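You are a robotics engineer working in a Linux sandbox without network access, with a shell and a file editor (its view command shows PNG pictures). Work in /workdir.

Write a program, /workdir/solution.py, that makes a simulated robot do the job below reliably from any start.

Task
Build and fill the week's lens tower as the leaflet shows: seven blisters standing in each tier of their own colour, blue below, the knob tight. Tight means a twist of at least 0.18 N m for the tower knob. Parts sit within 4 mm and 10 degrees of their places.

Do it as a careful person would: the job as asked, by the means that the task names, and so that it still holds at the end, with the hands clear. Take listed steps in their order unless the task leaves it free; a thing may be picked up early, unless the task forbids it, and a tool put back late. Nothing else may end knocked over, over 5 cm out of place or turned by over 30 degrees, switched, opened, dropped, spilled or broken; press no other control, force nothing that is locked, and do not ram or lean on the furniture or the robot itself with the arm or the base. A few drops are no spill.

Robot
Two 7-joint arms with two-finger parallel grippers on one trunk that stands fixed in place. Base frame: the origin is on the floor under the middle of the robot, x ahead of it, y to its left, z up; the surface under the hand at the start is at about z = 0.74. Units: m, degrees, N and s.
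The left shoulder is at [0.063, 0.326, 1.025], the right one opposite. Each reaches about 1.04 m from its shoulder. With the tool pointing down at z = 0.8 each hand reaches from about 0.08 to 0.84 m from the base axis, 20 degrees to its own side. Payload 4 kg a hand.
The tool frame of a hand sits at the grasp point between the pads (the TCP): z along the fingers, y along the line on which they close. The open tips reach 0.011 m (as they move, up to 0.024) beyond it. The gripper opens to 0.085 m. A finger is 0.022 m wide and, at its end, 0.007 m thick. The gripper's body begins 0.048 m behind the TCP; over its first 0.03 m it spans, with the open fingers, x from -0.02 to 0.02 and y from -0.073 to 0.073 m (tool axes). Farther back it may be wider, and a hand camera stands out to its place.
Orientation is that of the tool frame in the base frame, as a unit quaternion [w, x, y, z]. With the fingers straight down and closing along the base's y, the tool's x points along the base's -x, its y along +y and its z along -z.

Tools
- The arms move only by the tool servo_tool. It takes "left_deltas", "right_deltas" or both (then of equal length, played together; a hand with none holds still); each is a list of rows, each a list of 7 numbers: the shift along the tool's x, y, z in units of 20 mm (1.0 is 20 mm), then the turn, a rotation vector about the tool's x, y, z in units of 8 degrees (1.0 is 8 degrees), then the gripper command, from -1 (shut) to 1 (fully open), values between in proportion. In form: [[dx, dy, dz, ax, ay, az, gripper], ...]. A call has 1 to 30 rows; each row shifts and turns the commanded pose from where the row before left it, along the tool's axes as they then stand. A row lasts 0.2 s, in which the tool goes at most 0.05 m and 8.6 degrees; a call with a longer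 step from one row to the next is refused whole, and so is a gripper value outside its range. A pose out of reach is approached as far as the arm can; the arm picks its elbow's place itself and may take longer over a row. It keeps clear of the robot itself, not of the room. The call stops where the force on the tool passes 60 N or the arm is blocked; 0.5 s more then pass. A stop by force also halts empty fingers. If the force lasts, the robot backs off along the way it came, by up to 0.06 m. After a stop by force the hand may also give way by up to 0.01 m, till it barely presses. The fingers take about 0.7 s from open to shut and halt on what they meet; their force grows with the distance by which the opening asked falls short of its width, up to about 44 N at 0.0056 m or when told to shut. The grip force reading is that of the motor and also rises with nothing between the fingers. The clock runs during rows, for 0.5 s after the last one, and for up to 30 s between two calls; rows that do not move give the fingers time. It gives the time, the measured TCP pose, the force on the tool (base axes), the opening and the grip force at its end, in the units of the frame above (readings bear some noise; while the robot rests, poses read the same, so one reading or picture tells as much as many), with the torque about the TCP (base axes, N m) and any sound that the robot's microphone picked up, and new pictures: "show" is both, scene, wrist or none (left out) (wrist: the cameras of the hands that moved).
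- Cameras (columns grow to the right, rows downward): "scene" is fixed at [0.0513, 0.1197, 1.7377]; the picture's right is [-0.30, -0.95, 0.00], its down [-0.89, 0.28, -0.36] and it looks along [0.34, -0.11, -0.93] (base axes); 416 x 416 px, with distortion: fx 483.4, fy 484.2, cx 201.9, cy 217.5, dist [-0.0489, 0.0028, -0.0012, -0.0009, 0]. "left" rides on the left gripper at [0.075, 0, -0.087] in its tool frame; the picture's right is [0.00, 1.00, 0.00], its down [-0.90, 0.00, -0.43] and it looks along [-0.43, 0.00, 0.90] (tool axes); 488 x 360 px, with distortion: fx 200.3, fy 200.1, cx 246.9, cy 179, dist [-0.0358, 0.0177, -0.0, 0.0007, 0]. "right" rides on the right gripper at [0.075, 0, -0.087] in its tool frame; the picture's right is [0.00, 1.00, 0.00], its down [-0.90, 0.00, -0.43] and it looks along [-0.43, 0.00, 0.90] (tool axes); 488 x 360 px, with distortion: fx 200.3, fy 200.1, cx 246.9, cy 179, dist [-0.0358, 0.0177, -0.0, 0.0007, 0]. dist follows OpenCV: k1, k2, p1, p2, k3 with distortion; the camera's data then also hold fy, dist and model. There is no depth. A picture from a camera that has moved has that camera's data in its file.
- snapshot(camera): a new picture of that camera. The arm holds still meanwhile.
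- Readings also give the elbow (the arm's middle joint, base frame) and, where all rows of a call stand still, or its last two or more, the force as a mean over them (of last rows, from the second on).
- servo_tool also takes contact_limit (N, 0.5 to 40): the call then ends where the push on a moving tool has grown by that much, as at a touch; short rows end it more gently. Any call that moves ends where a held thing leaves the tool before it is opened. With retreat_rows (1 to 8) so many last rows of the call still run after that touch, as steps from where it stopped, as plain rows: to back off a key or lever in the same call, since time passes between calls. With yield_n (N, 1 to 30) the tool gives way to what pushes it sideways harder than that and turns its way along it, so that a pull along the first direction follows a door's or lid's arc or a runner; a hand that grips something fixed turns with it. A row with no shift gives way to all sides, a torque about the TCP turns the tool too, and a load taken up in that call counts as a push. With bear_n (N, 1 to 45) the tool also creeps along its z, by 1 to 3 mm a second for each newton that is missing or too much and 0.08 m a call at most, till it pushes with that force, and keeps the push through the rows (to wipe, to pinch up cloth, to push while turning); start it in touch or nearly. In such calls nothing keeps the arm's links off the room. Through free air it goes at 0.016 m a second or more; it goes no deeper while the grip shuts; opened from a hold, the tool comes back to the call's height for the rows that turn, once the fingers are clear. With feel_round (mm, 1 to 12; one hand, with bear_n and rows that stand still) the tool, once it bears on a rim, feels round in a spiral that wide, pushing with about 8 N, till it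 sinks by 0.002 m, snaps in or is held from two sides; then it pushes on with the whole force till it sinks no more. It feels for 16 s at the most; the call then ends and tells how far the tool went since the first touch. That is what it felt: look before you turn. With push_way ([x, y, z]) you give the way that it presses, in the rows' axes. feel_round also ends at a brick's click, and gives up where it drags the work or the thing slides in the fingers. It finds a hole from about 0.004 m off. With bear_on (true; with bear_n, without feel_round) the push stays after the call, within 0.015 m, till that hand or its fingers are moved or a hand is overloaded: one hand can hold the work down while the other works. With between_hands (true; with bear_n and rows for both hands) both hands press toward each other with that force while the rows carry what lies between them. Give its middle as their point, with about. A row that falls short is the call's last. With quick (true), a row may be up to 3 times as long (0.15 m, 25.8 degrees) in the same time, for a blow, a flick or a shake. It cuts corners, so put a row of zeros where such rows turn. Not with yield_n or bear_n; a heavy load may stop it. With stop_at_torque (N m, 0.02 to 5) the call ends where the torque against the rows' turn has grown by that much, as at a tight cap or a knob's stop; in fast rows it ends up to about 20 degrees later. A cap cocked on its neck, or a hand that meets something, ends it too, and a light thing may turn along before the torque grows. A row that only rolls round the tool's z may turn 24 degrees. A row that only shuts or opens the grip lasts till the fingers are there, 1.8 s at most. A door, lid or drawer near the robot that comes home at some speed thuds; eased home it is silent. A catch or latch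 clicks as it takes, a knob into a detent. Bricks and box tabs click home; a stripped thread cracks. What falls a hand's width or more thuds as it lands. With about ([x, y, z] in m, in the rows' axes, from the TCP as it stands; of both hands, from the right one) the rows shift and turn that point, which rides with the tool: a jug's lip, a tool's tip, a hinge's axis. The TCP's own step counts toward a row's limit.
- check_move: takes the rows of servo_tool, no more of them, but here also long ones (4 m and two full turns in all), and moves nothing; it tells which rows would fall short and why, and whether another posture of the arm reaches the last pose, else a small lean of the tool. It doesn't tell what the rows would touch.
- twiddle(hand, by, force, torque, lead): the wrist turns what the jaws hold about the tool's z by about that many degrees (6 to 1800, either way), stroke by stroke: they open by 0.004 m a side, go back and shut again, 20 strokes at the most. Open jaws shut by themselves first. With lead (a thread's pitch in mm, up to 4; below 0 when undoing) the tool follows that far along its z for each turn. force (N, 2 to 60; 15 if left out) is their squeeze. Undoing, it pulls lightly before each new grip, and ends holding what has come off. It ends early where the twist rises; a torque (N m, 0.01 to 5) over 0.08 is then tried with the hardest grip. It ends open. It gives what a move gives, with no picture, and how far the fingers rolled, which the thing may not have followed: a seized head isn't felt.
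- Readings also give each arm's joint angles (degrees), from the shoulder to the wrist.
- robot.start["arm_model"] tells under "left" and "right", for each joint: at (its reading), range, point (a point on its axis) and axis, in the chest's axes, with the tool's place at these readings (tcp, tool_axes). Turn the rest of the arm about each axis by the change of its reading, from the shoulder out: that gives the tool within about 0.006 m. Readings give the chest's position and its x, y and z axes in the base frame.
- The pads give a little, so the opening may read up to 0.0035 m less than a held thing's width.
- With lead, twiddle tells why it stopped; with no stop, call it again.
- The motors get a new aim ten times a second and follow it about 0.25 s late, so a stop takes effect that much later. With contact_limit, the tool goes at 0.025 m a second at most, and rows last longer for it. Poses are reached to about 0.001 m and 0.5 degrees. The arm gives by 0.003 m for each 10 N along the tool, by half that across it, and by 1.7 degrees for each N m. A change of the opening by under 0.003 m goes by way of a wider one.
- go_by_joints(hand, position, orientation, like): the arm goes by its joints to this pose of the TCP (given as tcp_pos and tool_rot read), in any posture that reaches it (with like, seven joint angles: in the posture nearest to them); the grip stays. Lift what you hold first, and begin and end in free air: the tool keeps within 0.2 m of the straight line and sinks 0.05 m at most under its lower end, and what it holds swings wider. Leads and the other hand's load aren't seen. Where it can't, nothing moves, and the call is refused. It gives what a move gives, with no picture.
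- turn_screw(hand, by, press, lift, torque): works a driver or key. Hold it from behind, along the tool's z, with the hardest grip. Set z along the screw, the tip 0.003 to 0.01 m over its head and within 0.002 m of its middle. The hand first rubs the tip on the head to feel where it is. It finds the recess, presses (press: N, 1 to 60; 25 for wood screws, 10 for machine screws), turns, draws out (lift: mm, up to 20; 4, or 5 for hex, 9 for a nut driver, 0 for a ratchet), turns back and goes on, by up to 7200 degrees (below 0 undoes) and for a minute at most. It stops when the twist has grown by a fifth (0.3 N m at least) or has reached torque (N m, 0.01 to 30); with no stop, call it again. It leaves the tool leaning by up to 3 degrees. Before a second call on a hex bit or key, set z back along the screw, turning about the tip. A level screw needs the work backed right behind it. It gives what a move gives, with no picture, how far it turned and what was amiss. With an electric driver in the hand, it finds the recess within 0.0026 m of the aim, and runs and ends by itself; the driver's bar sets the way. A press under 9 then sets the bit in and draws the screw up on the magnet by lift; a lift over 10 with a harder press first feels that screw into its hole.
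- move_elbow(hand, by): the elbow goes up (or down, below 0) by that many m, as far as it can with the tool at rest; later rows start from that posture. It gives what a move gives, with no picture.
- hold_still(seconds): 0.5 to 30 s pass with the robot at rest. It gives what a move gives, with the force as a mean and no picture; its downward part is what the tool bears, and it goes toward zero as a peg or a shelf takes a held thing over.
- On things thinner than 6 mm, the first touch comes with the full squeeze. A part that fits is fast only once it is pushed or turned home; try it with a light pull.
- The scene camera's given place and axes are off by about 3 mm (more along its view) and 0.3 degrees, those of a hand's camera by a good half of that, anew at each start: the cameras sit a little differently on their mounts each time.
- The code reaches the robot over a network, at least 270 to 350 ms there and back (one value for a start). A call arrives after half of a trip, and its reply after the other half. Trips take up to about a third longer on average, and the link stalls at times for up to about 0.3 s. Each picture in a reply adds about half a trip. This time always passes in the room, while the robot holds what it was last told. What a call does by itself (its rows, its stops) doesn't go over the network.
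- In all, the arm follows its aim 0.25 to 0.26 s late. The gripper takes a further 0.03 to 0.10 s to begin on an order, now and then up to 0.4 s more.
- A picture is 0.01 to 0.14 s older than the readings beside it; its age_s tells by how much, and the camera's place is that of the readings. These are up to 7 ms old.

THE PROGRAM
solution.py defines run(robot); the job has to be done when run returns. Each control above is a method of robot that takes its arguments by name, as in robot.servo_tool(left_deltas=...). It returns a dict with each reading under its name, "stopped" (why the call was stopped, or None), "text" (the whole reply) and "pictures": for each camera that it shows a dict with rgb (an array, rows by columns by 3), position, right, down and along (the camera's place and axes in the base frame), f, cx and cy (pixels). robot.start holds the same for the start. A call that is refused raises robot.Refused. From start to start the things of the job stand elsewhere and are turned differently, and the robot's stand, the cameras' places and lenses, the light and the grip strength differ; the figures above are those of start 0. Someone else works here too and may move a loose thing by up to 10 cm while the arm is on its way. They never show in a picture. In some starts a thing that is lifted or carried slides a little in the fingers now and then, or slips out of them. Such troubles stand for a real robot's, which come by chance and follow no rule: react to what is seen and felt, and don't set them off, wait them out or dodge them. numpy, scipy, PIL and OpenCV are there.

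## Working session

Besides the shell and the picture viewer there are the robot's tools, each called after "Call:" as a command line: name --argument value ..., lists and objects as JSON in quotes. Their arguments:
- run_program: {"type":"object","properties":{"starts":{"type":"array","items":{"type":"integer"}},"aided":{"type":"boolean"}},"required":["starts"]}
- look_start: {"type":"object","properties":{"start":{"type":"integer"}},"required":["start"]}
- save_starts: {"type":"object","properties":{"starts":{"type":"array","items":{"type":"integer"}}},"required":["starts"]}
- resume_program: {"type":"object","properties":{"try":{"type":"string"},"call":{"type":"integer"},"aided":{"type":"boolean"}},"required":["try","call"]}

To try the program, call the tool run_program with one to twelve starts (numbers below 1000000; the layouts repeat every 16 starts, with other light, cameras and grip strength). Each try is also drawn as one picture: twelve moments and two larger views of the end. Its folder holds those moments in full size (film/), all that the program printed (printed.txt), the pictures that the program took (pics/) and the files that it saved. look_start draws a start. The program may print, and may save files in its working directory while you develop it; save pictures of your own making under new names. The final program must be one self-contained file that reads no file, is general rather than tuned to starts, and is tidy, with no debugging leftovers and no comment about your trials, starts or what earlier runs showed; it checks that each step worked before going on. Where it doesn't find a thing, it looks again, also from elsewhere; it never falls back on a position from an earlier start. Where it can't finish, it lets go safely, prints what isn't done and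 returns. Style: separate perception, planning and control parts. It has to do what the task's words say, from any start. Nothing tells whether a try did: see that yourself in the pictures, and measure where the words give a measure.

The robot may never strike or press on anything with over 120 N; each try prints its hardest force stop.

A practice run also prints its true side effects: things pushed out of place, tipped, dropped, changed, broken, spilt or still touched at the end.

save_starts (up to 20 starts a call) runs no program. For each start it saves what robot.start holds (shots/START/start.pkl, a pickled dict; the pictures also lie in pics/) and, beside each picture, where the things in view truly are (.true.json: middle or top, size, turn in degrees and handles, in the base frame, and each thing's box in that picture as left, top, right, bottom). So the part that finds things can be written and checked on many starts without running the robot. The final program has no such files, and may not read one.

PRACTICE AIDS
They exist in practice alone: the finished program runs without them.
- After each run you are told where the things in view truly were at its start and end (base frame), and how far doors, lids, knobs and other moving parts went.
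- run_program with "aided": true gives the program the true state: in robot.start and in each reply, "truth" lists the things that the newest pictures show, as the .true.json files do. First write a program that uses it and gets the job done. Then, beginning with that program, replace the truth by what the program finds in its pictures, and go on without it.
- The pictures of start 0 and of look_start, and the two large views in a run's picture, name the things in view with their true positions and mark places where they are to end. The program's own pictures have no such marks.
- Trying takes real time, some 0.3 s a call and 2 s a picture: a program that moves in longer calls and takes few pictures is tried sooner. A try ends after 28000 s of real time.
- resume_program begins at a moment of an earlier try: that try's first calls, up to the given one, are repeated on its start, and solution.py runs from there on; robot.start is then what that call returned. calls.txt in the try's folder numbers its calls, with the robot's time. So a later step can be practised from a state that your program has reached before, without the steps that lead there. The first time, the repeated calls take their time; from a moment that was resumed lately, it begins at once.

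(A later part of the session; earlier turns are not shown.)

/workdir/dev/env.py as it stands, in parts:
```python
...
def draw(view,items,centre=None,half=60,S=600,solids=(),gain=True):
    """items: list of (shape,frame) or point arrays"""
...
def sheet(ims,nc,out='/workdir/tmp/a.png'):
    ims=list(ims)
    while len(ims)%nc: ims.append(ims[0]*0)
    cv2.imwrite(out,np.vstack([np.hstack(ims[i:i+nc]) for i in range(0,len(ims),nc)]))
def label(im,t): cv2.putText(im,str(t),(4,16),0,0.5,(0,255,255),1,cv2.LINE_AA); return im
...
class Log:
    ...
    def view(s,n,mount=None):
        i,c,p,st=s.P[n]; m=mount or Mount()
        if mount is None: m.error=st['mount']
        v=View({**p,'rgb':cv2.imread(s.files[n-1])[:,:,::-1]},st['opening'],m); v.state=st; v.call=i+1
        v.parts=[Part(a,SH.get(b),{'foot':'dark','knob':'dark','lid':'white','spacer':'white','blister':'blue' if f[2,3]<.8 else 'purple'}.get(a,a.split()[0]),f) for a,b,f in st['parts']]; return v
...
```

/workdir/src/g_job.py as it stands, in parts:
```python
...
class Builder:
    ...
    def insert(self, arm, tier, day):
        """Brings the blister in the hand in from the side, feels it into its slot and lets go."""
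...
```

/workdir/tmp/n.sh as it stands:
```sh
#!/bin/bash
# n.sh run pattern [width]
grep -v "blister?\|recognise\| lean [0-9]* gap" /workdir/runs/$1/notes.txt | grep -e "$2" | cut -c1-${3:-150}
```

```bash
cd /workdir && cat > tmp/v1.py <<'EOF'
import sys; sys.path.insert(0,'/workdir/dev')
from env import *
ims=[]
for a in sys.argv[1:]:
    run,p,x,y,z=a.split(':'); L=Log(run); c=np.array([x,y,z],float)*1e-3
    for n in range(int(p)-2,int(p)+1):
        v=L.view(n); ims.append(label(draw(v,[[c]],c,75,400),run[4:]+' %d'%n))
sheet(ims,3)
EOF
for s in 145 147 150; do echo == $s; tmp/n.sh 032_start$s "DROP\|find again\|TRUE lies\|rank [12]\|drawn\|PRINT" 140 | grep -v "763. \] 3 None" | head -60; done
```

```text
== 145
[142 240 p32 w5] PRINT the purple blister slipped out of the right hand
[156 264 p36 w5]    TRUE lies [377. -65. 775.] yaw -180.0 tilt 0 err [-0.3  0.7 -0. ]
[156 264 p36 w5] find again purple blister [375.8 -65.1 763. ] 3 ('(376.7 -64.3 752.0 y178.8 t0.0)', True)
[281 478 p52 w10] DROP over deck 5 (484.7 90.4 871.6 y98.4 t5.2)
[282 480 p52 w10] PRINT test drop
[300 508 p57 w11] find again purple blister [486.8  90.6 858.4] 3 None
[309 548 p60 w12] find again purple blister [486.8  90.6 858.4] 3 None
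[318 585 p63 w13] find again purple blister [470.9  50.5 858.4] 3 None
[328 628 p66 w14] find again purple blister [520. 120. 763.] 3 None
[337 660 p69 w15] find again purple blister [330. 120. 763.] 3 None
[350 678 p72 w16] find again purple blister [680. 120. 763.] 3 None
[361 699 p75 w16] find again purple blister [ 520. -120.  763.] 3 None
[370 713 p78 w16] find again purple blister [ 330. -120.  763.] 3 None
[381 730 p81 w17] find again purple blister [520. 360. 763.] 3 None
[394 762 p84 w17] find again purple blister [ 680. -120.  763.] 3 None
[405 784 p87 w17] find again purple blister [330. 360. 763.] 3 None
[414 803 p90 w18] find again purple blister [680. 360. 763.] 3 None
[425 822 p93 w18] find again purple blister [ 520. -360.  763.] 3 None
[434 836 p96 w18] find again purple blister [ 330. -360.  763.] 3 None
[443 854 p99 w19] find again purple blister [ 680. -360.  763.] 3 None
[454 872 p102 w19] find again purple blister [520. 600. 763.] 3 None
[463 886 p105 w19] find again purple blister [330. 600. 763.] 3 None
[474 902 p108 w19] find again purple blister [680. 600. 763.] 3 None
[486 925 p111 w20] find again purple blister [ 520. -600.  763.] 3 None
[495 939 p114 w20] find again purple blister [ 330. -600.  763.] 3 None
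[504 955 p117 w20] find again purple blister [ 680. -600.  763.] 3 None
[504 955 p117 w20] PRINT the purple blister is nowhere to be seen
[524 990 p120 w21] DROP over deck 5 (481.0 90.4 890.3 y102.8 t2.1)
[525 992 p120 w21] PRINT test drop
[543 1020 p125 w21] find again purple blister [481.8  90.5 858.4] 3 ('(427.2 204.1 756.0 y7.9 t92.7)', False)
[552 1035 p128 w22] find again purple blister [450.  201.1 763. ] 3 ('(427.1 205.5 752.4 y-118.6 t90.0)', False)
[554 1042 p128 w22] grip purple blister left rank 1 w 28 lean 48 (456.0 201.8 774.3 y-7.4 t138.0)
[598 1122 p134 w25] find again purple blister [486.8  90.6 858.4] 3 None
[607 1157 p137 w26] find again purple blister [486.8  90.6 858.4] 3 None
[616 1191 p140 w27] find again purple blister [470.   50.4 858.4] 3 None
[799 1541 p194 w36] PRINT the purple blister is nowhere to be seen
[815 1570 p198 w37] find again purple blister [486.8  90.6 858.4] 3 None
[824 1606 p201 w38] find again purple blister [486.8  90.6 858.4] 3 None
[833 1640 p204 w39] find again purple blister [470.   50.5 858.4] 3 None
[843 1685 p207 w40] find again purple blister [491.7  91.7 748. ] 3 None
== 147
[63 98 p14 w2] DROP far knob (494.6 -520.5 802.3 y-0.2 t0.3)
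[92 147 p23 w3] find again knob [ 680. -360.  763.] 3 None
[102 165 p26 w3] find again knob [ 520. -360.  763.] 3 ('(496.0 -516.2 740.0 y0.0 t0.0)', True)
[111 179 p29 w3] find again knob [ 496.  -516.2  763. ] 3 ('(496.1 -515.7 740.0 y0.1 t0.0)', True)
[128 211 p31 w4] PRINT far part is back
[281 472 p58 w9] DROP over deck 4 (431.6 9.6 840.3 y176.8 t11.2)
[282 473 p58 w9] PRINT test drop
[300 513 p63 w10]    TRUE lies [392. -39. 759.] yaw -167.0 tilt 90 err [-1.5 -0.8  0.2]
[300 513 p63 w10] find again blue blister [431.9  14.1 798.2] 3 ('(384.4 -17.7 758.9 y-75.5 t89.5)', False)
[311 537 p66 w11]    TRUE lies [392. -39. 759.] yaw -167.0 tilt 90 err [-0.8 -0.   2.3]
[311 537 p66 w11] find again blue blister [390.5 -39.8 763. ] 3 ('(385.7 -16.7 762.2 y-73.3 t92.2)', False)
[315 552 p66 w11] grip blue blister left rank 2.5 w 46 lean 90 (380.7 -42.2 776.1 y13.8 t143.5)
[335 595 p69 w12]    TRUE lies [539. 145. 752.] yaw -60.0 tilt 90 err [-1.  -1.8  0.8]
[335 595 p69 w12] find again blue blister [540. 145. 763.] 3 ('(518.1 131.6 752.8 y-100.0 t90.0)', False)
[337 601 p69 w12] grip blue blister left rank 1 w 28 lean 48 (543.3 146.2 774.6 y30.2 t138.0)
[378 684 p73 w14] DROP over deck 5 (449.5 30.5 843.9 y140.6 t3.0)
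[379 686 p73 w14] PRINT test drop
[395 709 p78 w14]    TRUE lies [382.  72. 752.] yaw 160.0 tilt 90 err [-0.5 -0.5 -3. ]
[395 709 p78 w14] find again blue blister [448.7  29.6 798.2] 3 ('(389.6 93.0 748.5 y73.7 t88.9)', False)
[405 729 p81 w15]    TRUE lies [382.  72. 752.] yaw 160.0 tilt 90 err [ 0.7 -1.1  1.5]
[405 729 p81 w15] find again blue blister [381.5  71.5 763. ] 3 ('(390.9 92.4 753.5 y8.7 t90.0)', False)
[408 742 p81 w15] grip blue blister left rank 1 w 28 lean 48 (380.5 65.2 775.4 y-110.9 t138.0)
[423 783 p84 w16]    TRUE lies [382.  72. 752.] yaw 160.0 tilt 90 err [ 0.7 -1.   1.7]
[423 783 p84 w16] find again blue blister [382.7  70.9 763. ] 3 ('(390.7 92.6 753.7 y-23.2 t90.0)', False)
[426 796 p84 w16] grip blue blister left rank 1 w 28 lean 40 (380.2 64.2 774.2 y-110.3 t130.0)
[438 815 p87 w17]    TRUE lies [382.  72. 752.] yaw 160.0 tilt 90 err [ 0.8 -1.1  1.7]
[438 815 p87 w17] find again blue blister [382.7  71.  763. ] 3 ('(391.0 92.4 753.7 y-11.4 t90.0)', False)
[440 820 p87 w17] grip blue blister left rank 2.45 w 28 lean 45 (382.4 69.9 775.1 y69.2 t135.0)
[452 841 p90 w17]    TRUE lies [382.  72. 752.] yaw 160.0 tilt 90 err [ 1.4 -0.2  0.7]
[452 841 p90 w17] find again blue blister [382.8  70.9 763. ] 3 ('(391.6 93.3 752.7 y63.3 t90.0)', False)
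[454 847 p90 w17] grip blue blister left rank 1 w 28 lean 40 (380.8 65.0 773.2 y-110.8 t130.0)
[466 866 p93 w18]    TRUE lies [382.  72. 752.] yaw 160.0 tilt 90 err [ 0.8 -1.2  1.4]
[466 866 p93 w18] find again blue blister [383.4  71.8 763. ] 3 ('(391.1 92.2 753.4 y169.9 t90.0)', False)
[468 872 p93 w18] grip blue blister left rank 2.45 w 28 lean 45 (382.5 69.8 774.8 y68.9 t135.0)
[480 891 p96 w18]    TRUE lies [382.  72. 752.] yaw 160.0 tilt 90 err [ 0.2 -0.6 -2.1]
[480 891 p96 w18] find again blue blister [382.8  70.8 763. ] 3 ('(389.4 93.3 749.9 y-92.2 t90.0)', False)
[482 897 p96 w18] grip blue blister left rank 1 w 28 lean 48 (380.2 65.6 771.7 y-108.4 t138.0)
[494 917 p99 w18]    TRUE lies [382.  72. 752.] yaw 160.0 tilt 90 err [ 1.1 -1.4  1.6]
[494 917 p99 w18] find again blue blister [382.2  71.4 763. ] 3 ('(391.6 91.9 753.6 y175.7 t90.0)', False)
[496 923 p99 w18] grip blue blister left rank 2.45 w 28 lean 45 (382.8 69.6 775.0 y68.3 t135.0)
[508 943 p102 w19]    TRUE lies [382.  72. 752.] yaw 160.0 tilt 90 err [ 1.   0.2 -0.1]
[508 943 p102 w19] find again blue blister [383.1  70.6 763. ] 3 ('(391.0 93.8 752.3 y61.8 t90.8)', False)
[508 943 p102 w19] PRINT there is no room to grip the blue blister
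[513 962 p102 w19] drawn [-29.2  -6.7   0. ] (375.5 72.2 781.5 y180.0 t172.0) (345.0 65.4 778.7 y-179.9 t172.1) [-0.8 -0.1  0.2] [353.8  65.
[514 963 p102 w19] PRINT the blue blister could not be picked up
[531 992 p104 w20] DROP over deck 5 (443.6 32.8 841.4 y152.1 t2.1)
[532 993 p104 w20] PRINT test drop
[548 1015 p109 w20]    TRUE lies [383.  73. 752.] yaw 161.0 tilt 90 err [ 0.  -1.3  1.9]
[548 1015 p109 w20]    TRUE lies [442.  33. 807.] yaw 152.0 tilt 0 err [-59.   38.7 -53.1]
[548 1015 p109 w20] find again blue blister [443.2  32.1 798.2] 3 ('(391.0 93.3 755.2 y47.9 t93.2)', False)
[557 1031 p112 w20]    TRUE lies [383.  73. 752.] yaw 161.0 tilt 90 err [-0.2 -1.2  1.4]
[557 1031 p112 w20]    TRUE lies [442.  33. 807.] yaw 152.0 tilt 0 err [-59.2  38.8 -53.6]
[557 1031 p112 w20] find again blue blister [383.   71.7 763. ] 3 ('(390.1 93.6 753.4 y22.3 t90.0)', False)
[559 1038 p112 w20] grip blue blister left rank 1 w 28 lean 40 (380.5 64.9 774.0 y-108.4 t130.0)
[571 1057 p115 w21]    TRUE lies [383.  73. 752.] yaw 161.0 tilt 90 err [-0.  -1.5  1.4]
[571 1057 p115 w21]    TRUE lies [442.  33. 807.] yaw 153.0 tilt 0 err [-59.   38.5 -53.6]
[571 1057 p115 w21] find again blue blister [382.8  71.8 763. ] 3 ('(390.6 93.1 753.4 y-9.5 t90.0)', False)
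[574 1070 p115 w21] grip blue blister left rank 1 w 28 lean 40 (380.5 64.6 773.9 y-109.5 t130.0)
[586 1089 p118 w21]    TRUE lies [383.  73. 752.] yaw 161.0 tilt 90 err [-0.1 -1.6  1.5]
[586 1089 p118 w21]    TRUE lies [442.  33. 807.] yaw 153.0 tilt 0 err [-59.1  38.4 -53.5]
== 150
[193 309 p36 w6] DROP over deck 3 (435.3 71.0 823.3 y122.5 t6.3)
[194 310 p36 w6] PRINT test drop
[211 340 p41 w7]    TRUE lies [476.  97. 788.] yaw 119.0 tilt 90 err [ 0.5 -1.1  0.4]
[211 340 p41 w7] find again blue blister [433.1  69.7 798.2] 3 ('(456.7 84.2 788.4 y-158.0 t90.0)', False)
[214 361 p41 w7] grip blue blister left rank 1 w 28 lean 40 (482.8 99.6 809.0 y30.6 t130.0)
[237 406 p42 w8] PRINT the blue blister slipped out of the left hand
[250 426 p46 w8]    TRUE lies [421. 178. 752.] yaw -89.0 tilt 90 err [ 0.3 -0.9  1.1]
[250 426 p46 w8] find again blue blister [450.2 177.5 763. ] 3 ('(444.3 177.5 753.1 y97.6 t90.0)', False)
[252 432 p46 w8] grip blue blister left rank 2.22 w 28 lean 112 (435.5 177.3 776.1 y-179.0 t158.0)
[275 472 p49 w9]    TRUE lies [480. 221. 752.] yaw -60.0 tilt 90 err [ 0.1 -0.9  1.1]
[275 472 p49 w9] find again blue blister [480. 220. 763.] 3 ('(500.0 231.7 753.1 y90.7 t90.0)', False)
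[277 480 p49 w9] grip blue blister left rank 1 w 28 lean 33 (473.2 216.1 772.1 y-149.8 t123.0)
[326 568 p53 w11] DROP over deck 4 (462.9 92.4 831.0 y103.7 t9.9)
[327 569 p53 w11] PRINT test drop
[344 594 p58 w12]    TRUE lies [440. 177. 752.] yaw 97.0 tilt 90 err [ 0.8 -0.5  1.1]
[344 594 p58 w12] find again blue blister [466.8  93.4 798.2] 3 ('(418.0 173.6 753.1 y-21.0 t90.0)', False)
[353 613 p61 w12]    TRUE lies [440. 177. 752.] yaw 97.0 tilt 90 err [ 0.6 -0.5  0.8]
[353 613 p61 w12] find again blue blister [440.8 176.5 763. ] 3 ('(417.8 174.0 752.8 y-17.1 t90.0)', False)
[356 626 p61 w12] grip blue blister left rank 1 w 28 lean 40 (447.9 177.3 773.3 y6.2 t130.0)
[401 723 p65 w14] DROP over deck 5 (491.9 86.9 818.6 y35.2 t10.0)
[402 724 p65 w14] PRINT test drop
[425 756 p72 w15]    TRUE lies [518.  60. 788.] yaw 39.0 tilt 90 err [ 0.1 -0.8  0.7]
[425 756 p72 w15] find again blue blister [489.6  90.2 798.2] 3 ('(503.7 77.2 788.7 y-80.3 t90.0)', False)
[427 769 p72 w16] grip blue blister left rank 2.72 w 46 lean 90 (521.3 61.8 809.7 y-141.4 t158.0)
[443 794 p75 w16]    TRUE lies [583.  64. 748.] yaw -163.0 tilt 95 err [ 0.  -0.7  1.2]
[443 794 p75 w16] find again blue blister [518.1  59.2 788.7] 3 ('(575.5 85.1 749.2 y117.9 t90.0)', False)
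[452 812 p78 w17]    TRUE lies [583.  64. 748.] yaw -163.0 tilt 95 err [-0.2 -0.7  3.1]
[452 812 p78 w17] find again blue blister [583.   63.3 763. ] 3 ('(577.1 85.3 754.7 y77.7 t99.1)', False)
[454 818 p78 w17] grip blue blister left rank 2.22 w 28 lean 112 (586.8 75.3 775.0 y107.2 t158.8)
[475 854 p81 w17]    TRUE lies [496. 295. 752.] yaw 180.0 tilt 90 err [-0.1 -0.2  0.4]
[475 854 p81 w17] find again blue blister [495. 295. 763.] 3 ('(495.4 317.8 752.4 y53.1 t90.0)', False)
[477 860 p81 w17] grip blue blister left rank 1 w 28 lean 40 (496.0 287.5 772.9 y-88.8 t130.0)
[518 933 p85 w19] DROP over deck 6 (519.3 61.2 832.4 y-10.8 t13.8)
[519 934 p85 w19] PRINT test drop
[541 962 p92 w20]    TRUE lies [517.  82. 798.] yaw -158.0 tilt 90 err None
[541 962 p92 w20] find again blue blister [518.2  55.8 798.2] 3 None
[550 1001 p95 w20]    TRUE lies [517.  82. 798.] yaw -158.0 tilt 90 err None
[550 1001 p95 w20] find again blue blister [518.2  55.8 798.2] 3 None
[559 1037 p98 w21]    TRUE lies [517.  82. 798.] yaw -158.0 tilt 90 err None
[559 1037 p98 w21] find again blue blister [471.   49.5 798.2] 3 None
[568 1077 p101 w22]    TRUE lies [517.  82. 798.] yaw -158.0 tilt 90 err None
[568 1077 p101 w22] find again blue blister [520. 120. 763.] 3 None
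[579 1121 p104 w23]    TRUE lies [517.  82. 798.] yaw -158.0 tilt 90 err None
[579 1121 p104 w23] find again blue blister [680. 120. 763.] 3 None
[590 1142 p107 w24]    TRUE lies [517.  82. 798.] yaw -158.0 tilt 90 err None
[590 1142 p107 w24] find again blue blister [ 520. -120.  763.] 3 None
[602 1168 p110 w25]    TRUE lies [517.  82. 798.] yaw -158.0 tilt 90 err None
[602 1168 p110 w25] find again blue blister [330. 120. 763.] 3 None
[613 1192 p113 w25]    TRUE lies [517.  82. 798.] yaw -158.0 tilt 90 err None
[613 1192 p113 w25] find again blue blister [ 680. -120.  763.] 3 None
[622 1207 p116 w26]    TRUE lies [517.  82. 798.] yaw -158.0 tilt 90 err None
[622 1207 p116 w26] find again blue blister [ 330. -120.  763.] 3 None
[633 1225 p119 w26]    TRUE lies [517.  82. 798.] yaw -158.0 tilt 90 err None
[633 1225 p119 w26] find again blue blister [520. 360. 763.] 3 None
[642 1241 p122 w26]    TRUE lies [517.  82. 798.] yaw -158.0 tilt 90 err None
[642 1241 p122 w26] find again blue blister [680. 360. 763.] 3 None
[651 1258 p125 w27]    TRUE lies [517.  82. 798.] yaw -158.0 tilt 90 err None
[651 1258 p125 w27] find again blue blister [330. 360. 763.] 3 None
[663 1281 p128 w28]    TRUE lies [517.  82. 798.] yaw -158.0 tilt 90 err None
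[663 1281 p128 w28] find again blue blister [ 520. -360.  763.] 3 None
```

```bash
cd /workdir && python tmp/v1.py 032_start144:40:373:-19:752 032_start147:84:382:72:752 032_start145:60:480:75:850 032_start150:95:517:82:798; tmp/n.sh 032_start147 "touched\|closed" 140 | sed -n 9,22p
```

```text
[319 560 p66 w11] closed 45.8 [-1.4  0.5 -0.2] [-0.8 -0.2 -1.1]
[340 607 p69 w12] closed 27.9 [0.5 0.1 1.5] [-0.1 -0.9  0.2]
[353 633 p70 w13] closed 2.3 [0.3 0.1 0.3] [-0.1 -0.5 -0. ]
[375 676 p73 w13] closed 2.3 [ 0.6 -1.1  0.5] [-0.2  0.3 -0.8]
[410 747 p81 w15] touched [1.  1.  3.8] [-0.1  0.8  0.7]
[428 800 p84 w16] touched [ 0.3 -1.4 19.9] [0.  0.1 0.5]
[442 825 p87 w17] touched [ 1.  -0.5  5.4] [-1.   0.5 -0.1]
[456 851 p90 w17] touched [-0.2 -1.8 20. ] [-0.3  1.  -0.1]
[470 876 p93 w18] touched [ 0.8 -1.   5.4] [ 0.3  0.8 -0.8]
[484 902 p96 w18] touched [0.3 2.3 3.5] [-0.9 -0.7  1.3]
[498 928 p99 w19] touched [ 1.1 -0.9  6.1] [-0.7  0.2  0.8]
[528 984 p104 w19] closed 2.8 [ 0.8  0.2 -0.8] [-1.  -0.3  0.8]
[561 1042 p112 w20] touched [-0.2  0.6 14. ] [-0.1  0.2  1.6]
[576 1074 p115 w21] touched [ 1.1  0.1 17.6] [1.4 0.3 0.4]
```

View /workdir/tmp/a.png

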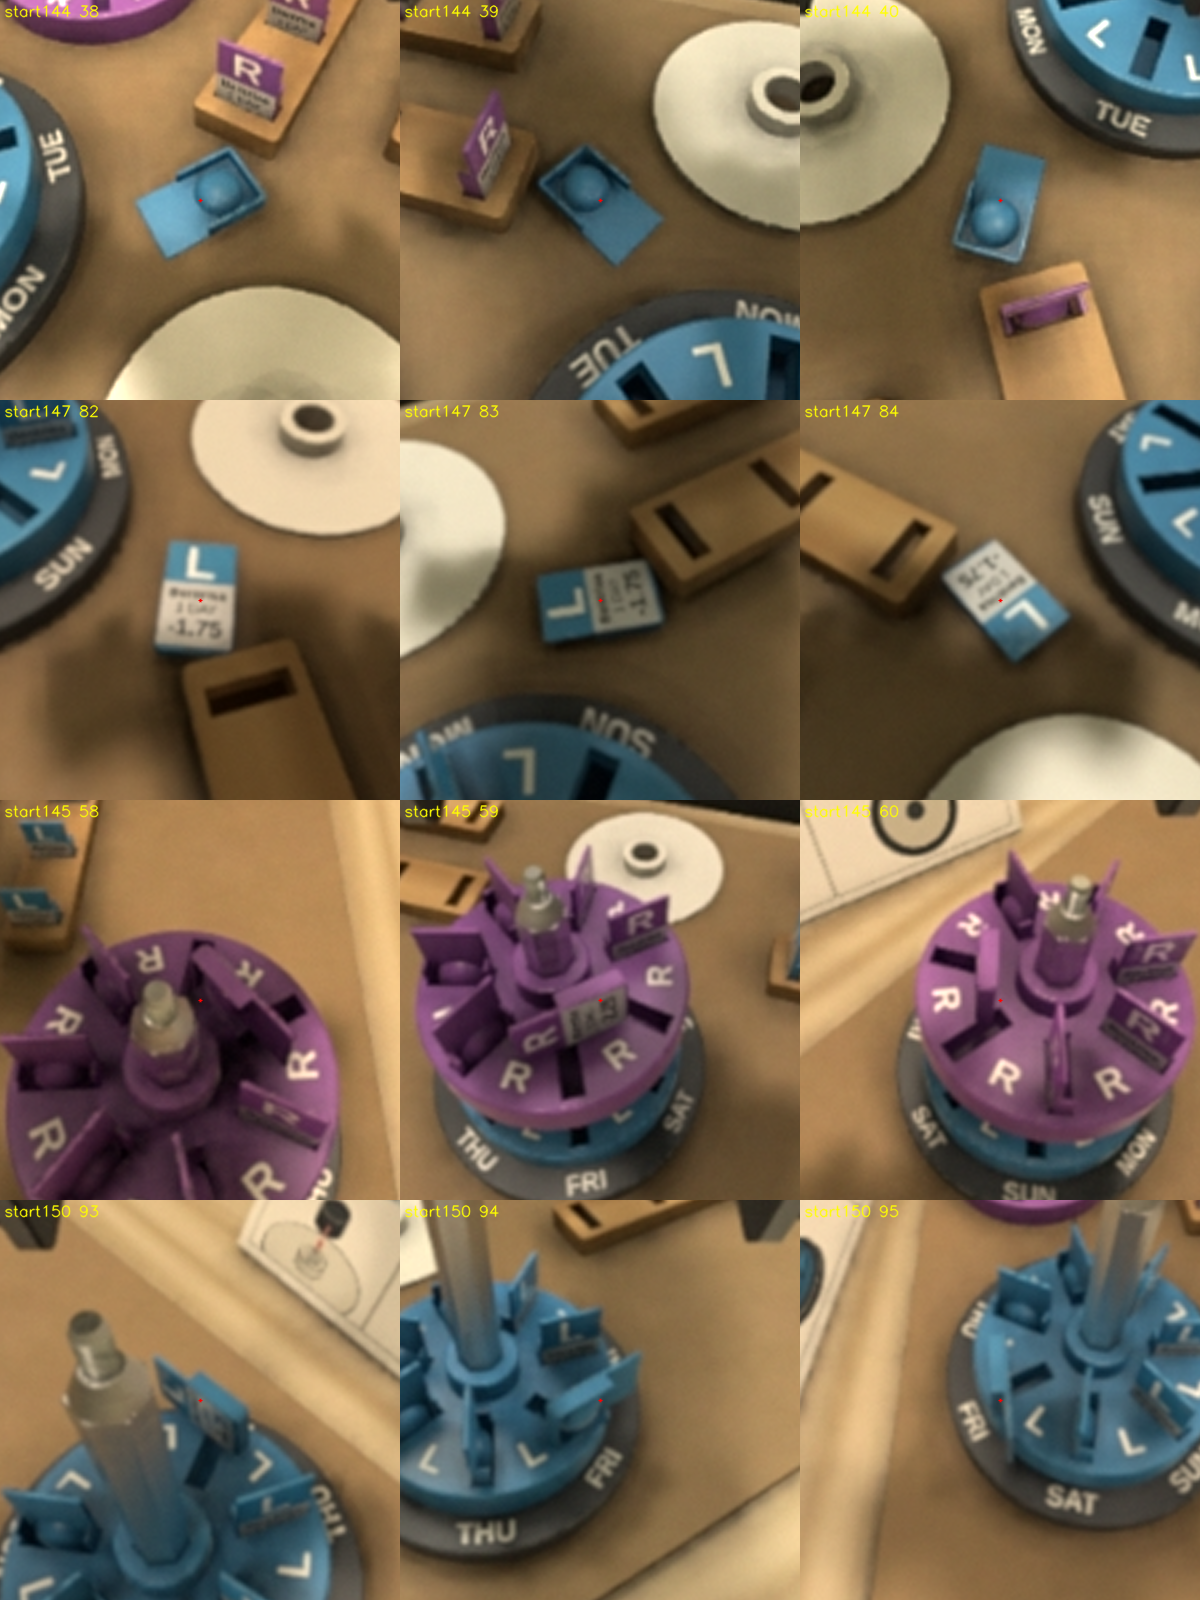

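```bash
cd /workdir; ls; ls src dev tmp | head -150; wc -l src/*.py
```

```text
dev
pics
runs
shots
solution.py
src
start0
tmp
dev:
build.py
cases.py
deck.py
deck2.py
drop.py
e1.py
e2.py
e3.py
e4.py
e5.py
e6.py
e7.py
e8.py
e9.py
env.py
flip.py
hook.py
lib0.py
lib1.py
odd.py
ondeck.py
regress.py
verify.py
vis.py
which.py

src:
a_geometry.py
b_views.py
c_shapes.py
d_search.py
d_stray.py
e_planning.py
f_control.py
g_job.py

tmp:
014_start5.pkl
014_start9.pkl
a.png
b.png
c1.py
c126.pkl
cases.pkl
crop.py
d1.py
d2.py
d3.py
dk.py
dk2.py
dk3.py
dk4.py
e1.py
e2.py
e3.py
e4.py
e5.py
e6.py
ed.py
f1.py
final_030.py
g1.py
g2.py
g3.py
g4.py
k1.py
k2.py
lf.py
m1.py
m10.py
m2.py
m3.py
m4.py
m5.py
m6.py
m7.py
m8.py
m9.py
mc.py
mont.png
mont.py
n.sh
o1.txt
o2.txt
p.py
p1.py
p2.py
p3.py
p4.py
p5.py
p6.py
q1.py
q2.py
q3.py
q4.py
q5.py
r1.py
r2.py
r3.py
r4.py
r5.py
reg.txt
s0.png
s1.py
sheet.py
slips.py
src_027
src_030
st.py
t.py
t1.py
t2.py
t3.py
t4.py
t5.py
t6.py
t7.py
t8.py
tab.py
v1.py
v2.py
   185 src/a_geometry.py
   273 src/b_views.py
   292 src/c_shapes.py
   214 src/d_search.py
   301 src/d_stray.py
   321 src/e_planning.py
   228 src/f_control.py
   671 src/g_job.py
  2485 total
```

```bash
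cd /workdir; cat src/e_planning.py
```

```text
# ======================================================================================
# Planning
# ======================================================================================

DOWN = pose(rotation=np.diag([-1.0, 1.0, -1.0]))
PAD_HALF = 11 * MM
UPPER_ARM, FOREARM, WRIST = 0.421, 0.314, 0.310
ROW_TURN = 8.0


def attitude(yaw, lean=0.0):
    """The tool pointing down, its camera behind that heading, and leaning toward its camera."""
    return turn('z', yaw) @ turn('y', -lean) @ DOWN


def look_pose(target, distance, yaw, lean=0.0, slant=10.0):
    """The tool's pose that has `target` in the camera's view, `slant` degrees off the fingers' way."""
    axes = attitude(yaw, lean)
    sight = np.array([-np.sin(np.radians(slant)), 0, np.cos(np.radians(slant))])
    return pose(np.asarray(target) - carry(axes, sight * distance + place(CAMERA_SEAT))) @ axes


def pinch(width, floor, lean):
    """The tool's pose, in a part's frame, that holds it with the pads' lowest edge at `floor`."""
    tip, axes = finger_reach(width), attitude(0, lean)
    touch = carry(axes, (6 * MM * np.sin(np.radians(lean)), 0, tip - 5 * MM))
    lowest = min(carry(axes, (x, 0, tip))[2] for x in (-PAD_HALF, PAD_HALF))
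    return shift(-touch[0], 0, floor - lowest) @ axes


def shallow_pinch(width, floor, lean, depth):
    """The same, with the pads reaching only `depth` past the part's middle, toward a table."""
    grip = pinch(width, floor, lean)
    side = np.sign(lean)
    reach = max(side * carry(grip, (x, 0, finger_reach(width)))[0] for x in (-PAD_HALF, PAD_HALF))
    return shift(side * (depth - reach)) @ grip


def hand_points(opening):
    """Points on the skin of the gripper, its camera and the wrist, in the tool's frame."""
    tip, inner = finger_reach(opening), opening / 2
    xs = np.linspace(-PAD_HALF, PAD_HALF, 5)
    half = [*product(xs, inner + np.array([0, 4, 8]) * MM, (tip, tip - 0.006, tip - 0.012)),
            *product(xs, (inner, inner + 0.015), (tip - 0.02, tip - 0.028, tip - 0.037)),
            *product((-0.02, 0, 0.02), (inner + 0.005, inner + 0.026), (tip - 0.045,)),
            *product((-0.02, 0, 0.02), np.linspace(0, max(0.05, inner + 0.031), 6), (-0.048, -0.063, -0.078))]
    body = [spokes(20) * radius - UP * back for radius, back in (
        (0.046, 0.083), (0.046, 0.095), (0.046, 0.11), (0.048, 0.125), (0.058, 0.14), (0.058, 0.16),
        (0.058, 0.18), (0.052, 0.21), (0.052, 0.25), (0.058, 0.3))]
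    camera = place(CAMERA_SEAT) + np.array(list(product((-0.02, 0, 0.02), (-0.022, 0, 0.022), (-0.03, 0.005))))
    bulge = list(product((0.045, 0.06, 0.075), np.linspace(-0.048, 0.048, 7), (-0.14, -0.16, -0.18)))
    return np.vstack([half, np.array(half) * (1, -1, 1), *body, camera, bulge])


def skin_points(shape):
    """Points on the outside of a part, in its own frame."""
    solids = shape.solids(pose())
    return np.vstack([*(solid.corners() for solid in solids), *(solid.skin(0.015)[0] for solid in solids)])


def clearance(tools, points, solids):
    """The least gap between the points, carried through those poses, and the solids."""
    cloud = np.vstack([carry(tool, points) for tool in tools])
    return min([solid.distance(cloud).min() for solid in solids], default=1.0)


def shoulder(side):
    return np.array([0.063, side * 0.328, 1.025])


def wound_yaws(tool, side, present):
    """The ways to count the tool's heading that keep the last joint in its range, the best first."""
    way = place(tool) - shoulder(side)
    seam = np.degrees(np.arctan2(way[1], way[0]))
    wound = (side * (heading(tool) - seam)) % 360
    counts = [count for count in (wound, wound - 360, wound + 360) if -40 < count < 400]
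    counts.sort(key=lambda count: abs(seam + side * count - present) + 1000 * (abs(count - 180) > 192))
    return [seam + side * count for count in counts]


def strain(tool, side):
    """0 for a pose that the arm takes with ease; it grows toward the limits of the joints."""
    wrist = carry(tool, (0, 0, -WRIST))
    span = np.linalg.norm(wrist - shoulder(side))
    way = (wrist - shoulder(side)) / span
    along = np.clip((UPPER_ARM ** 2 - FOREARM ** 2 + span ** 2) / (2 * span), 0, UPPER_ARM)
    elbow = shoulder(side) + along * way + np.sqrt(UPPER_ARM ** 2 - along ** 2) * unit(UP - way[2] * way)
    forearm = unit(wrist - elbow)
    bend = np.degrees(np.arccos(np.clip(forearm @ tool[:3, 2], -1, 1)))
    offset = place(tool) - shoulder(side)
    seam = abs(wrap(heading(tool) - np.degrees(np.arctan2(offset[1], offset[0]))))
    return float(3 * soft(span, 0.29, 0.24) + 3 * soft(span, 0.67, 0.73) + 2 * soft(bend, 40, 15)
                 + 3 * soft(bend, 98, 117) + soft(seam, 35, 0))


def between(start, start_yaw, end, end_yaw, step, swing=ROW_TURN):
    """Poses a row apart on the straight way from one pose to another."""
    first, last = (turn('z', -yaw)[:3, :3] @ tool[:3, :3] for tool, yaw in ((start, start_yaw), (end, end_yaw)))
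    rest = Rotation.from_matrix(first.T @ last).as_rotvec()
    way = place(end) - place(start)
    count = max(1, int(np.ceil(max(np.linalg.norm(way) / step,
                                   (abs(end_yaw - start_yaw) + np.degrees(np.linalg.norm(rest))) / swing))))
    return [upright(place(start) + way * share, start_yaw + (end_yaw - start_yaw) * share)
            @ pose(rotation=first) @ nudge(np.r_[0, 0, 0, rest * share])
            for share in np.arange(1, count + 1) / count]


def at_height(tool, height):
    return shift(z=height - tool[2, 3]) @ tool


def detour(start, end, centre, radius):
    """Level points from start to end that go round a circle instead of through it."""
    way = np.linspace(start[:2], end[:2], 60) - centre[:2]
    angles = np.unwrap(np.arctan2(way[:, 1], way[:, 0]))
    spans = np.maximum(np.hypot(*way.T), min(radius, *np.hypot(*way[[0, -1]].T)))
    gone = np.r_[0, np.cumsum(np.hypot(np.diff(spans), spans[1:] * np.diff(angles)) + 1e-9)]
    angles, spans = (np.interp(np.linspace(0, gone[-1], 60), gone, values) for values in (angles, spans))
    return centre[:2] + spans[:, None] * np.c_[np.cos(angles), np.sin(angles)]


def plan_route(start, start_yaw, end, end_yaw, points, solids, step, avoid=None):
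    """Up, across as low as the solids allow, and down; None if no height is clear.

    With `avoid`, a centre and a radius, the way across goes round that circle.
    """
    track = detour(place(start), place(end), *avoid) if avoid else np.linspace(start[:2, 3], end[:2, 3], 60)
    stretch = max(1, np.hypot(*np.diff(track, axis=0).T).sum() / max(apart(start, end), MM))

    def across(floor, spacing):
        tools = [start, *between(start, start_yaw, end, end_yaw, spacing / stretch)]
        spots = [np.interp(np.linspace(0, 1, len(tools)), np.linspace(0, 1, 60), column) for column in track.T]
        return [pose((x, y, max(tool[2, 3], floor)), tool[:3, :3]) for tool, x, y in zip(tools, *spots)]

    low, high = sorted((start[2, 3], end[2, 3]))
    for floor in np.r_[np.arange(low, high, 0.02), high + np.arange(0, 0.3, 0.02)]:
        if clearance(across(floor, 0.015), points, solids) > 0.015:
            first, *rest = across(floor, step)
            up = [*between(start, start_yaw, first, start_yaw, step), first] if floor > start[2, 3] else []
            down = [rest[-1], *between(rest[-1], end_yaw, end, end_yaw, step)] if floor > end[2, 3] else []
            return up + rest + down
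    return None


class Grip:
    """A way to hold a part: the tool's pose in the part's frame, and the width between the pads.

    The rank is 0 where the part can be built in as it is held, 1 where it can be stood upright
    for a better grip, and 2 or more where it can only be laid down some other way.
    `laid` is the part's attitude when it is put down. A part that tips as the fingers shut is
    approached at `pose` and ends up held at `held`.
    """

    def __init__(self, frame, width, rank, spare=0.016, laid=None, held=None):
        self.pose, self.width, self.rank, self.opening = frame, width, rank, width + spare
        self.laid = pose() if laid is None else laid
        self.held, self.tips = frame if held is None else held, held is not None

    def lean(self):
        return 180 - tilt(self.pose)

    def retreat(self, frame):
        """The way out from a part at `frame`: as nearly upward as the pads allow."""
        tool = frame @ (self.held if self.tips and frame[2, 2] > 0 else self.pose)
        return unit(UP - tool[2, 1] * tool[:3, 1])

    def room(self, frame, solids):
        """The hand's clearance at a part. The finger tips need half as much, and may touch down at the end."""
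        points, tool = hand_points(self.opening), frame @ self.pose
        tips = points[:, 2] > finger_reach(self.opening) - 0.015
        tools = [pose(self.retreat(frame) * back) @ tool for back in (0, 0.004, 0.012, 0.025)]
        return min(2 * clearance(tools[1:], points[tips], solids), clearance(tools, points[~tips], solids))


def round_grips(shape, seat, tower):
    """Grips across the hub. Low on the post, the hand has to lean to keep clear of the post's top."""
    width = 2 * shape.hub_radius
    floor = shape.height - 13 * MM if shape in (SPACER, KNOB) else shape.deck + 1.5 * MM
    grips = []
    for lean in (0, 10, 18, 26, 34, 45):
        frame = pinch(width, floor, lean)
        gap = clearance([seat @ frame], hand_points(width + 0.004), tower)
        note('lean', lean, 'gap %.1f' % (gap * 1e3))  #D
        grips += [Grip(turn('z', yaw) @ frame, width, int(gap < 4 * MM)) for yaw in range(0, 360, 15)]
    if shape in (TIER, LID):
        return grips + [rim_grip(shape, yaw, roll) for yaw, roll in product(range(0, 360, 20), (0, 180))]
    aslant = pinch(width, floor, -45)
    across = shift(z=shape.height / 2) @ turn('y', -90) @ pinch(width, -6 * MM, 0)
    for yaw in range(0, 360, 20):
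        about, back = turn('z', yaw), turn('z', -yaw)
        grips += [Grip(about @ aslant, width, 1),
                  Grip(about @ across, width, 2, laid=turn('y', 90) @ back),
                  Grip(turned_over(about, shape) @ aslant, width, 2, laid=turn('y', -90) @ back)]
    return grips


def rim_grip(shape, yaw, roll, pitch=25):
    """A grip on the rim of a disc that lies on its hub; it is put down on edge, to sink upright."""
    opening, gap = shape.deck + 0.014, shape.height - shape.deck
    level = turn('x', 90) @ turn('y', 90)
    tip = shift(0.003 + (gap - 8.5 * MM) / np.tan(np.radians(pitch)) - shape.radius, 0, 8.5 * MM - gap - shape.deck)
    approach = tip @ turn('y', pitch) @ level @ shift(0, opening / 2, -finger_reach(opening))
    held = shift(0.014 - shape.radius, 0, -shape.deck / 2) @ level @ shift(z=-finger_reach(shape.deck))
    about = turn('z', yaw) @ turn('x', 180)
    return Grip(about @ approach @ turn('z', roll), shape.deck, 2, 0.014, turn('y', 45) @ turn('z', -yaw),
                about @ held @ turn('z', roll))


def blister_grips(slot_lean):
    """Grips on the plate above the rails and across the rails; for one that lies, on any two faces."""
    on_plate, width = shift(y=BLISTER.plate / 2 - BLISTER.half_depth), 2 * BLISTER.half_width
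    depth = BLISTER.half_depth - 0.8 * MM

    def plate_grip(yaw, lean, rank):
        frame = on_plate @ turn('z', yaw) @ pinch(0, BLISTER.rail_height + 3 * MM, lean)
        laid = turn('z', yaw) @ turn('y', lean) @ turn('z', -yaw)
        return Grip(frame, BLISTER.plate, rank, 0.014, laid if rank == 2 else None)

    grips = [plate_grip(180, slot_lean, 0)]
    grips += [plate_grip(yaw, lean, 1 + (abs(lean) > 50))
              for yaw, lean in product((0, 180), (0, 20, -20, 35, -35, 48, -48, 90, -90))]
    grips += [Grip(turn('z', yaw) @ shallow_pinch(width, 5 * MM, lean, depth), width, 1, 0.011)
              for yaw, lean in product((90, -90), (33, 40, 48))]
    middle, low = BLISTER.height / 2, BLISTER.rail_height / 2
    for axis, yaw, span, along, floor, rank in (('x', 90, width, low, -depth, 2),
                                                ('y', 0, 2 * BLISTER.half_depth, low, -2 * MM, 2.2),
                                                ('x', 0, BLISTER.height, middle, -depth, 2.5),
                                                ('y', 90, BLISTER.height, middle, -2 * MM, 2.5)):
        for tipped, about, lean in product((90, -90), (0, 180), (0, 22, -22, 45, -45)):
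            frame = shift(z=along) @ turn(axis, tipped) @ turn('z', yaw + about) @ pinch(span, floor, lean)
            grips.append(Grip(frame, span, rank + abs(lean) / 100, 0.011, turn(axis, -tipped)))
    return grips


def way_out(part, grips, solids):
    """A short level shift of a part that brushes little on the way, and leaves room for a grip."""
    steepest = cheapest_first(((part.pose @ grip.pose)[2, 2], grip) for grip in grips)[:6]
    skin = carry(part.pose, skin_points(part.shape)) + UP * 2 * MM

    def cost(way):
        brushing = sum(max(-clearance([pose(way * share)], skin, solids), 0) for share in np.linspace(0, 1, 8))
        room = max(grip.room(pose(way) @ part.pose, solids) for grip in steepest)
        return np.linalg.norm(way) + 20 * brushing + 0.2 * soft(room, 12 * MM, -4 * MM)

    return min((spoke * length for spoke, length in product(spokes(14), (0.015, 0.03, 0.05, 0.08, 0.12))), key=cost)


def pressing_poses(part):
    """Poses in which the edge of the shut fingers' tips rests on top of a part, over its middle."""
    column = part.middle() + UP * np.arange(0, 0.06, MM)[:, None]
    inside = np.min([solid.distance(column) for solid in part.solids()], 0) < 3 * MM
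    top = pose(column[np.flatnonzero(inside)[-1]] - UP * 3 * MM)
    return [top @ attitude(yaw, lean) @ shift(-PAD_HALF, 0, -finger_reach(0))
            for lean, yaw in product((8, 22, 36), range(0, 360, 30))]


def cheapest_first(options):
    """The choices of (cost, choice) pairs, in the order of their costs."""
    return [choice for _, choice in sorted(options, key=lambda option: option[0])]


def floor_at(height):
    return Box(pose(), (-2, -2, 0), (2, 2, height))


def floor_under(part):
    """The table or the mat, whichever a part lies on."""
    lowest = carry(part.pose, skin_points(part.shape))[:, 2].min()
    return floor_at(MAT_TOP if lowest > MAT_TOP - 3 * MM else TABLE_TOP)


class Scene:
    """What is known of the things on the table. The stack begins with the foot."""

    def __init__(self):
        self.loose, self.fixtures, self.stack, self.mat_points = [], [], [], []

    @property
    def foot(self):
        return self.stack[0]

    def named(self, name):
        return [part for part in self.loose if part.name == name]

    def parts(self, without=None):
        blisters = [Part('blister', BLISTER, tier.colour, tier.pose @ TIER.seat(day))
                    for tier in self.stack for day in tier.filled]
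        return [part for part in [*self.loose, *self.fixtures, *self.stack, *blisters]
                if part is not without and part.located]

    def solids(self, without=None):
        return [solid for part in self.parts(without) for solid in part.solids()]

    def next_seat(self):
        """The pose of the next part on the post, turned as the foot is."""
        return self.foot.pose @ shift(z=sum(part.shape.height for part in self.stack))

    def add_to_stack(self, part, frame):
        self.loose.remove(part)
        self.stack.append(part)
        part.pose, part.located = frame, True
        self.move_tower(frame)

    def move_tower(self, frame):
        """Puts the axis of every part of the stack through that pose."""
        for part in self.stack:
            part.pose = pose((*frame[:2, 3], part.pose[2, 3]), part.pose[:3, :3])

    def free_spots(self, radius, near, most=7):
        """Clear places on the mat for a thing of that radius, the roomiest and nearest first."""
        hull = cv2.convexHull(np.array(self.mat_points)[:, :2].astype(np.float32))
        spots = np.array([(x, y, MAT_TOP + 0.012) for x, y in GRID[::6, ::6].reshape(-1, 2)
                          if cv2.pointPolygonTest(hull, (x, y), True) > min(radius, 0.025)])
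        room = np.min([solid.distance(spots) for solid in self.solids()], 0) - radius
        merit = np.minimum(room, 0.06) - 0.1 * np.linalg.norm(spots[:, :2] - near[:2], axis=1) - (room < 0.01)
        chosen = []
        while len(chosen) < most and merit.max() > -0.5:
            chosen.append(spots[merit.argmax(), :2])
            merit[np.linalg.norm(spots[:, :2] - chosen[-1], axis=1) < 0.045] = -1
        return chosen
```

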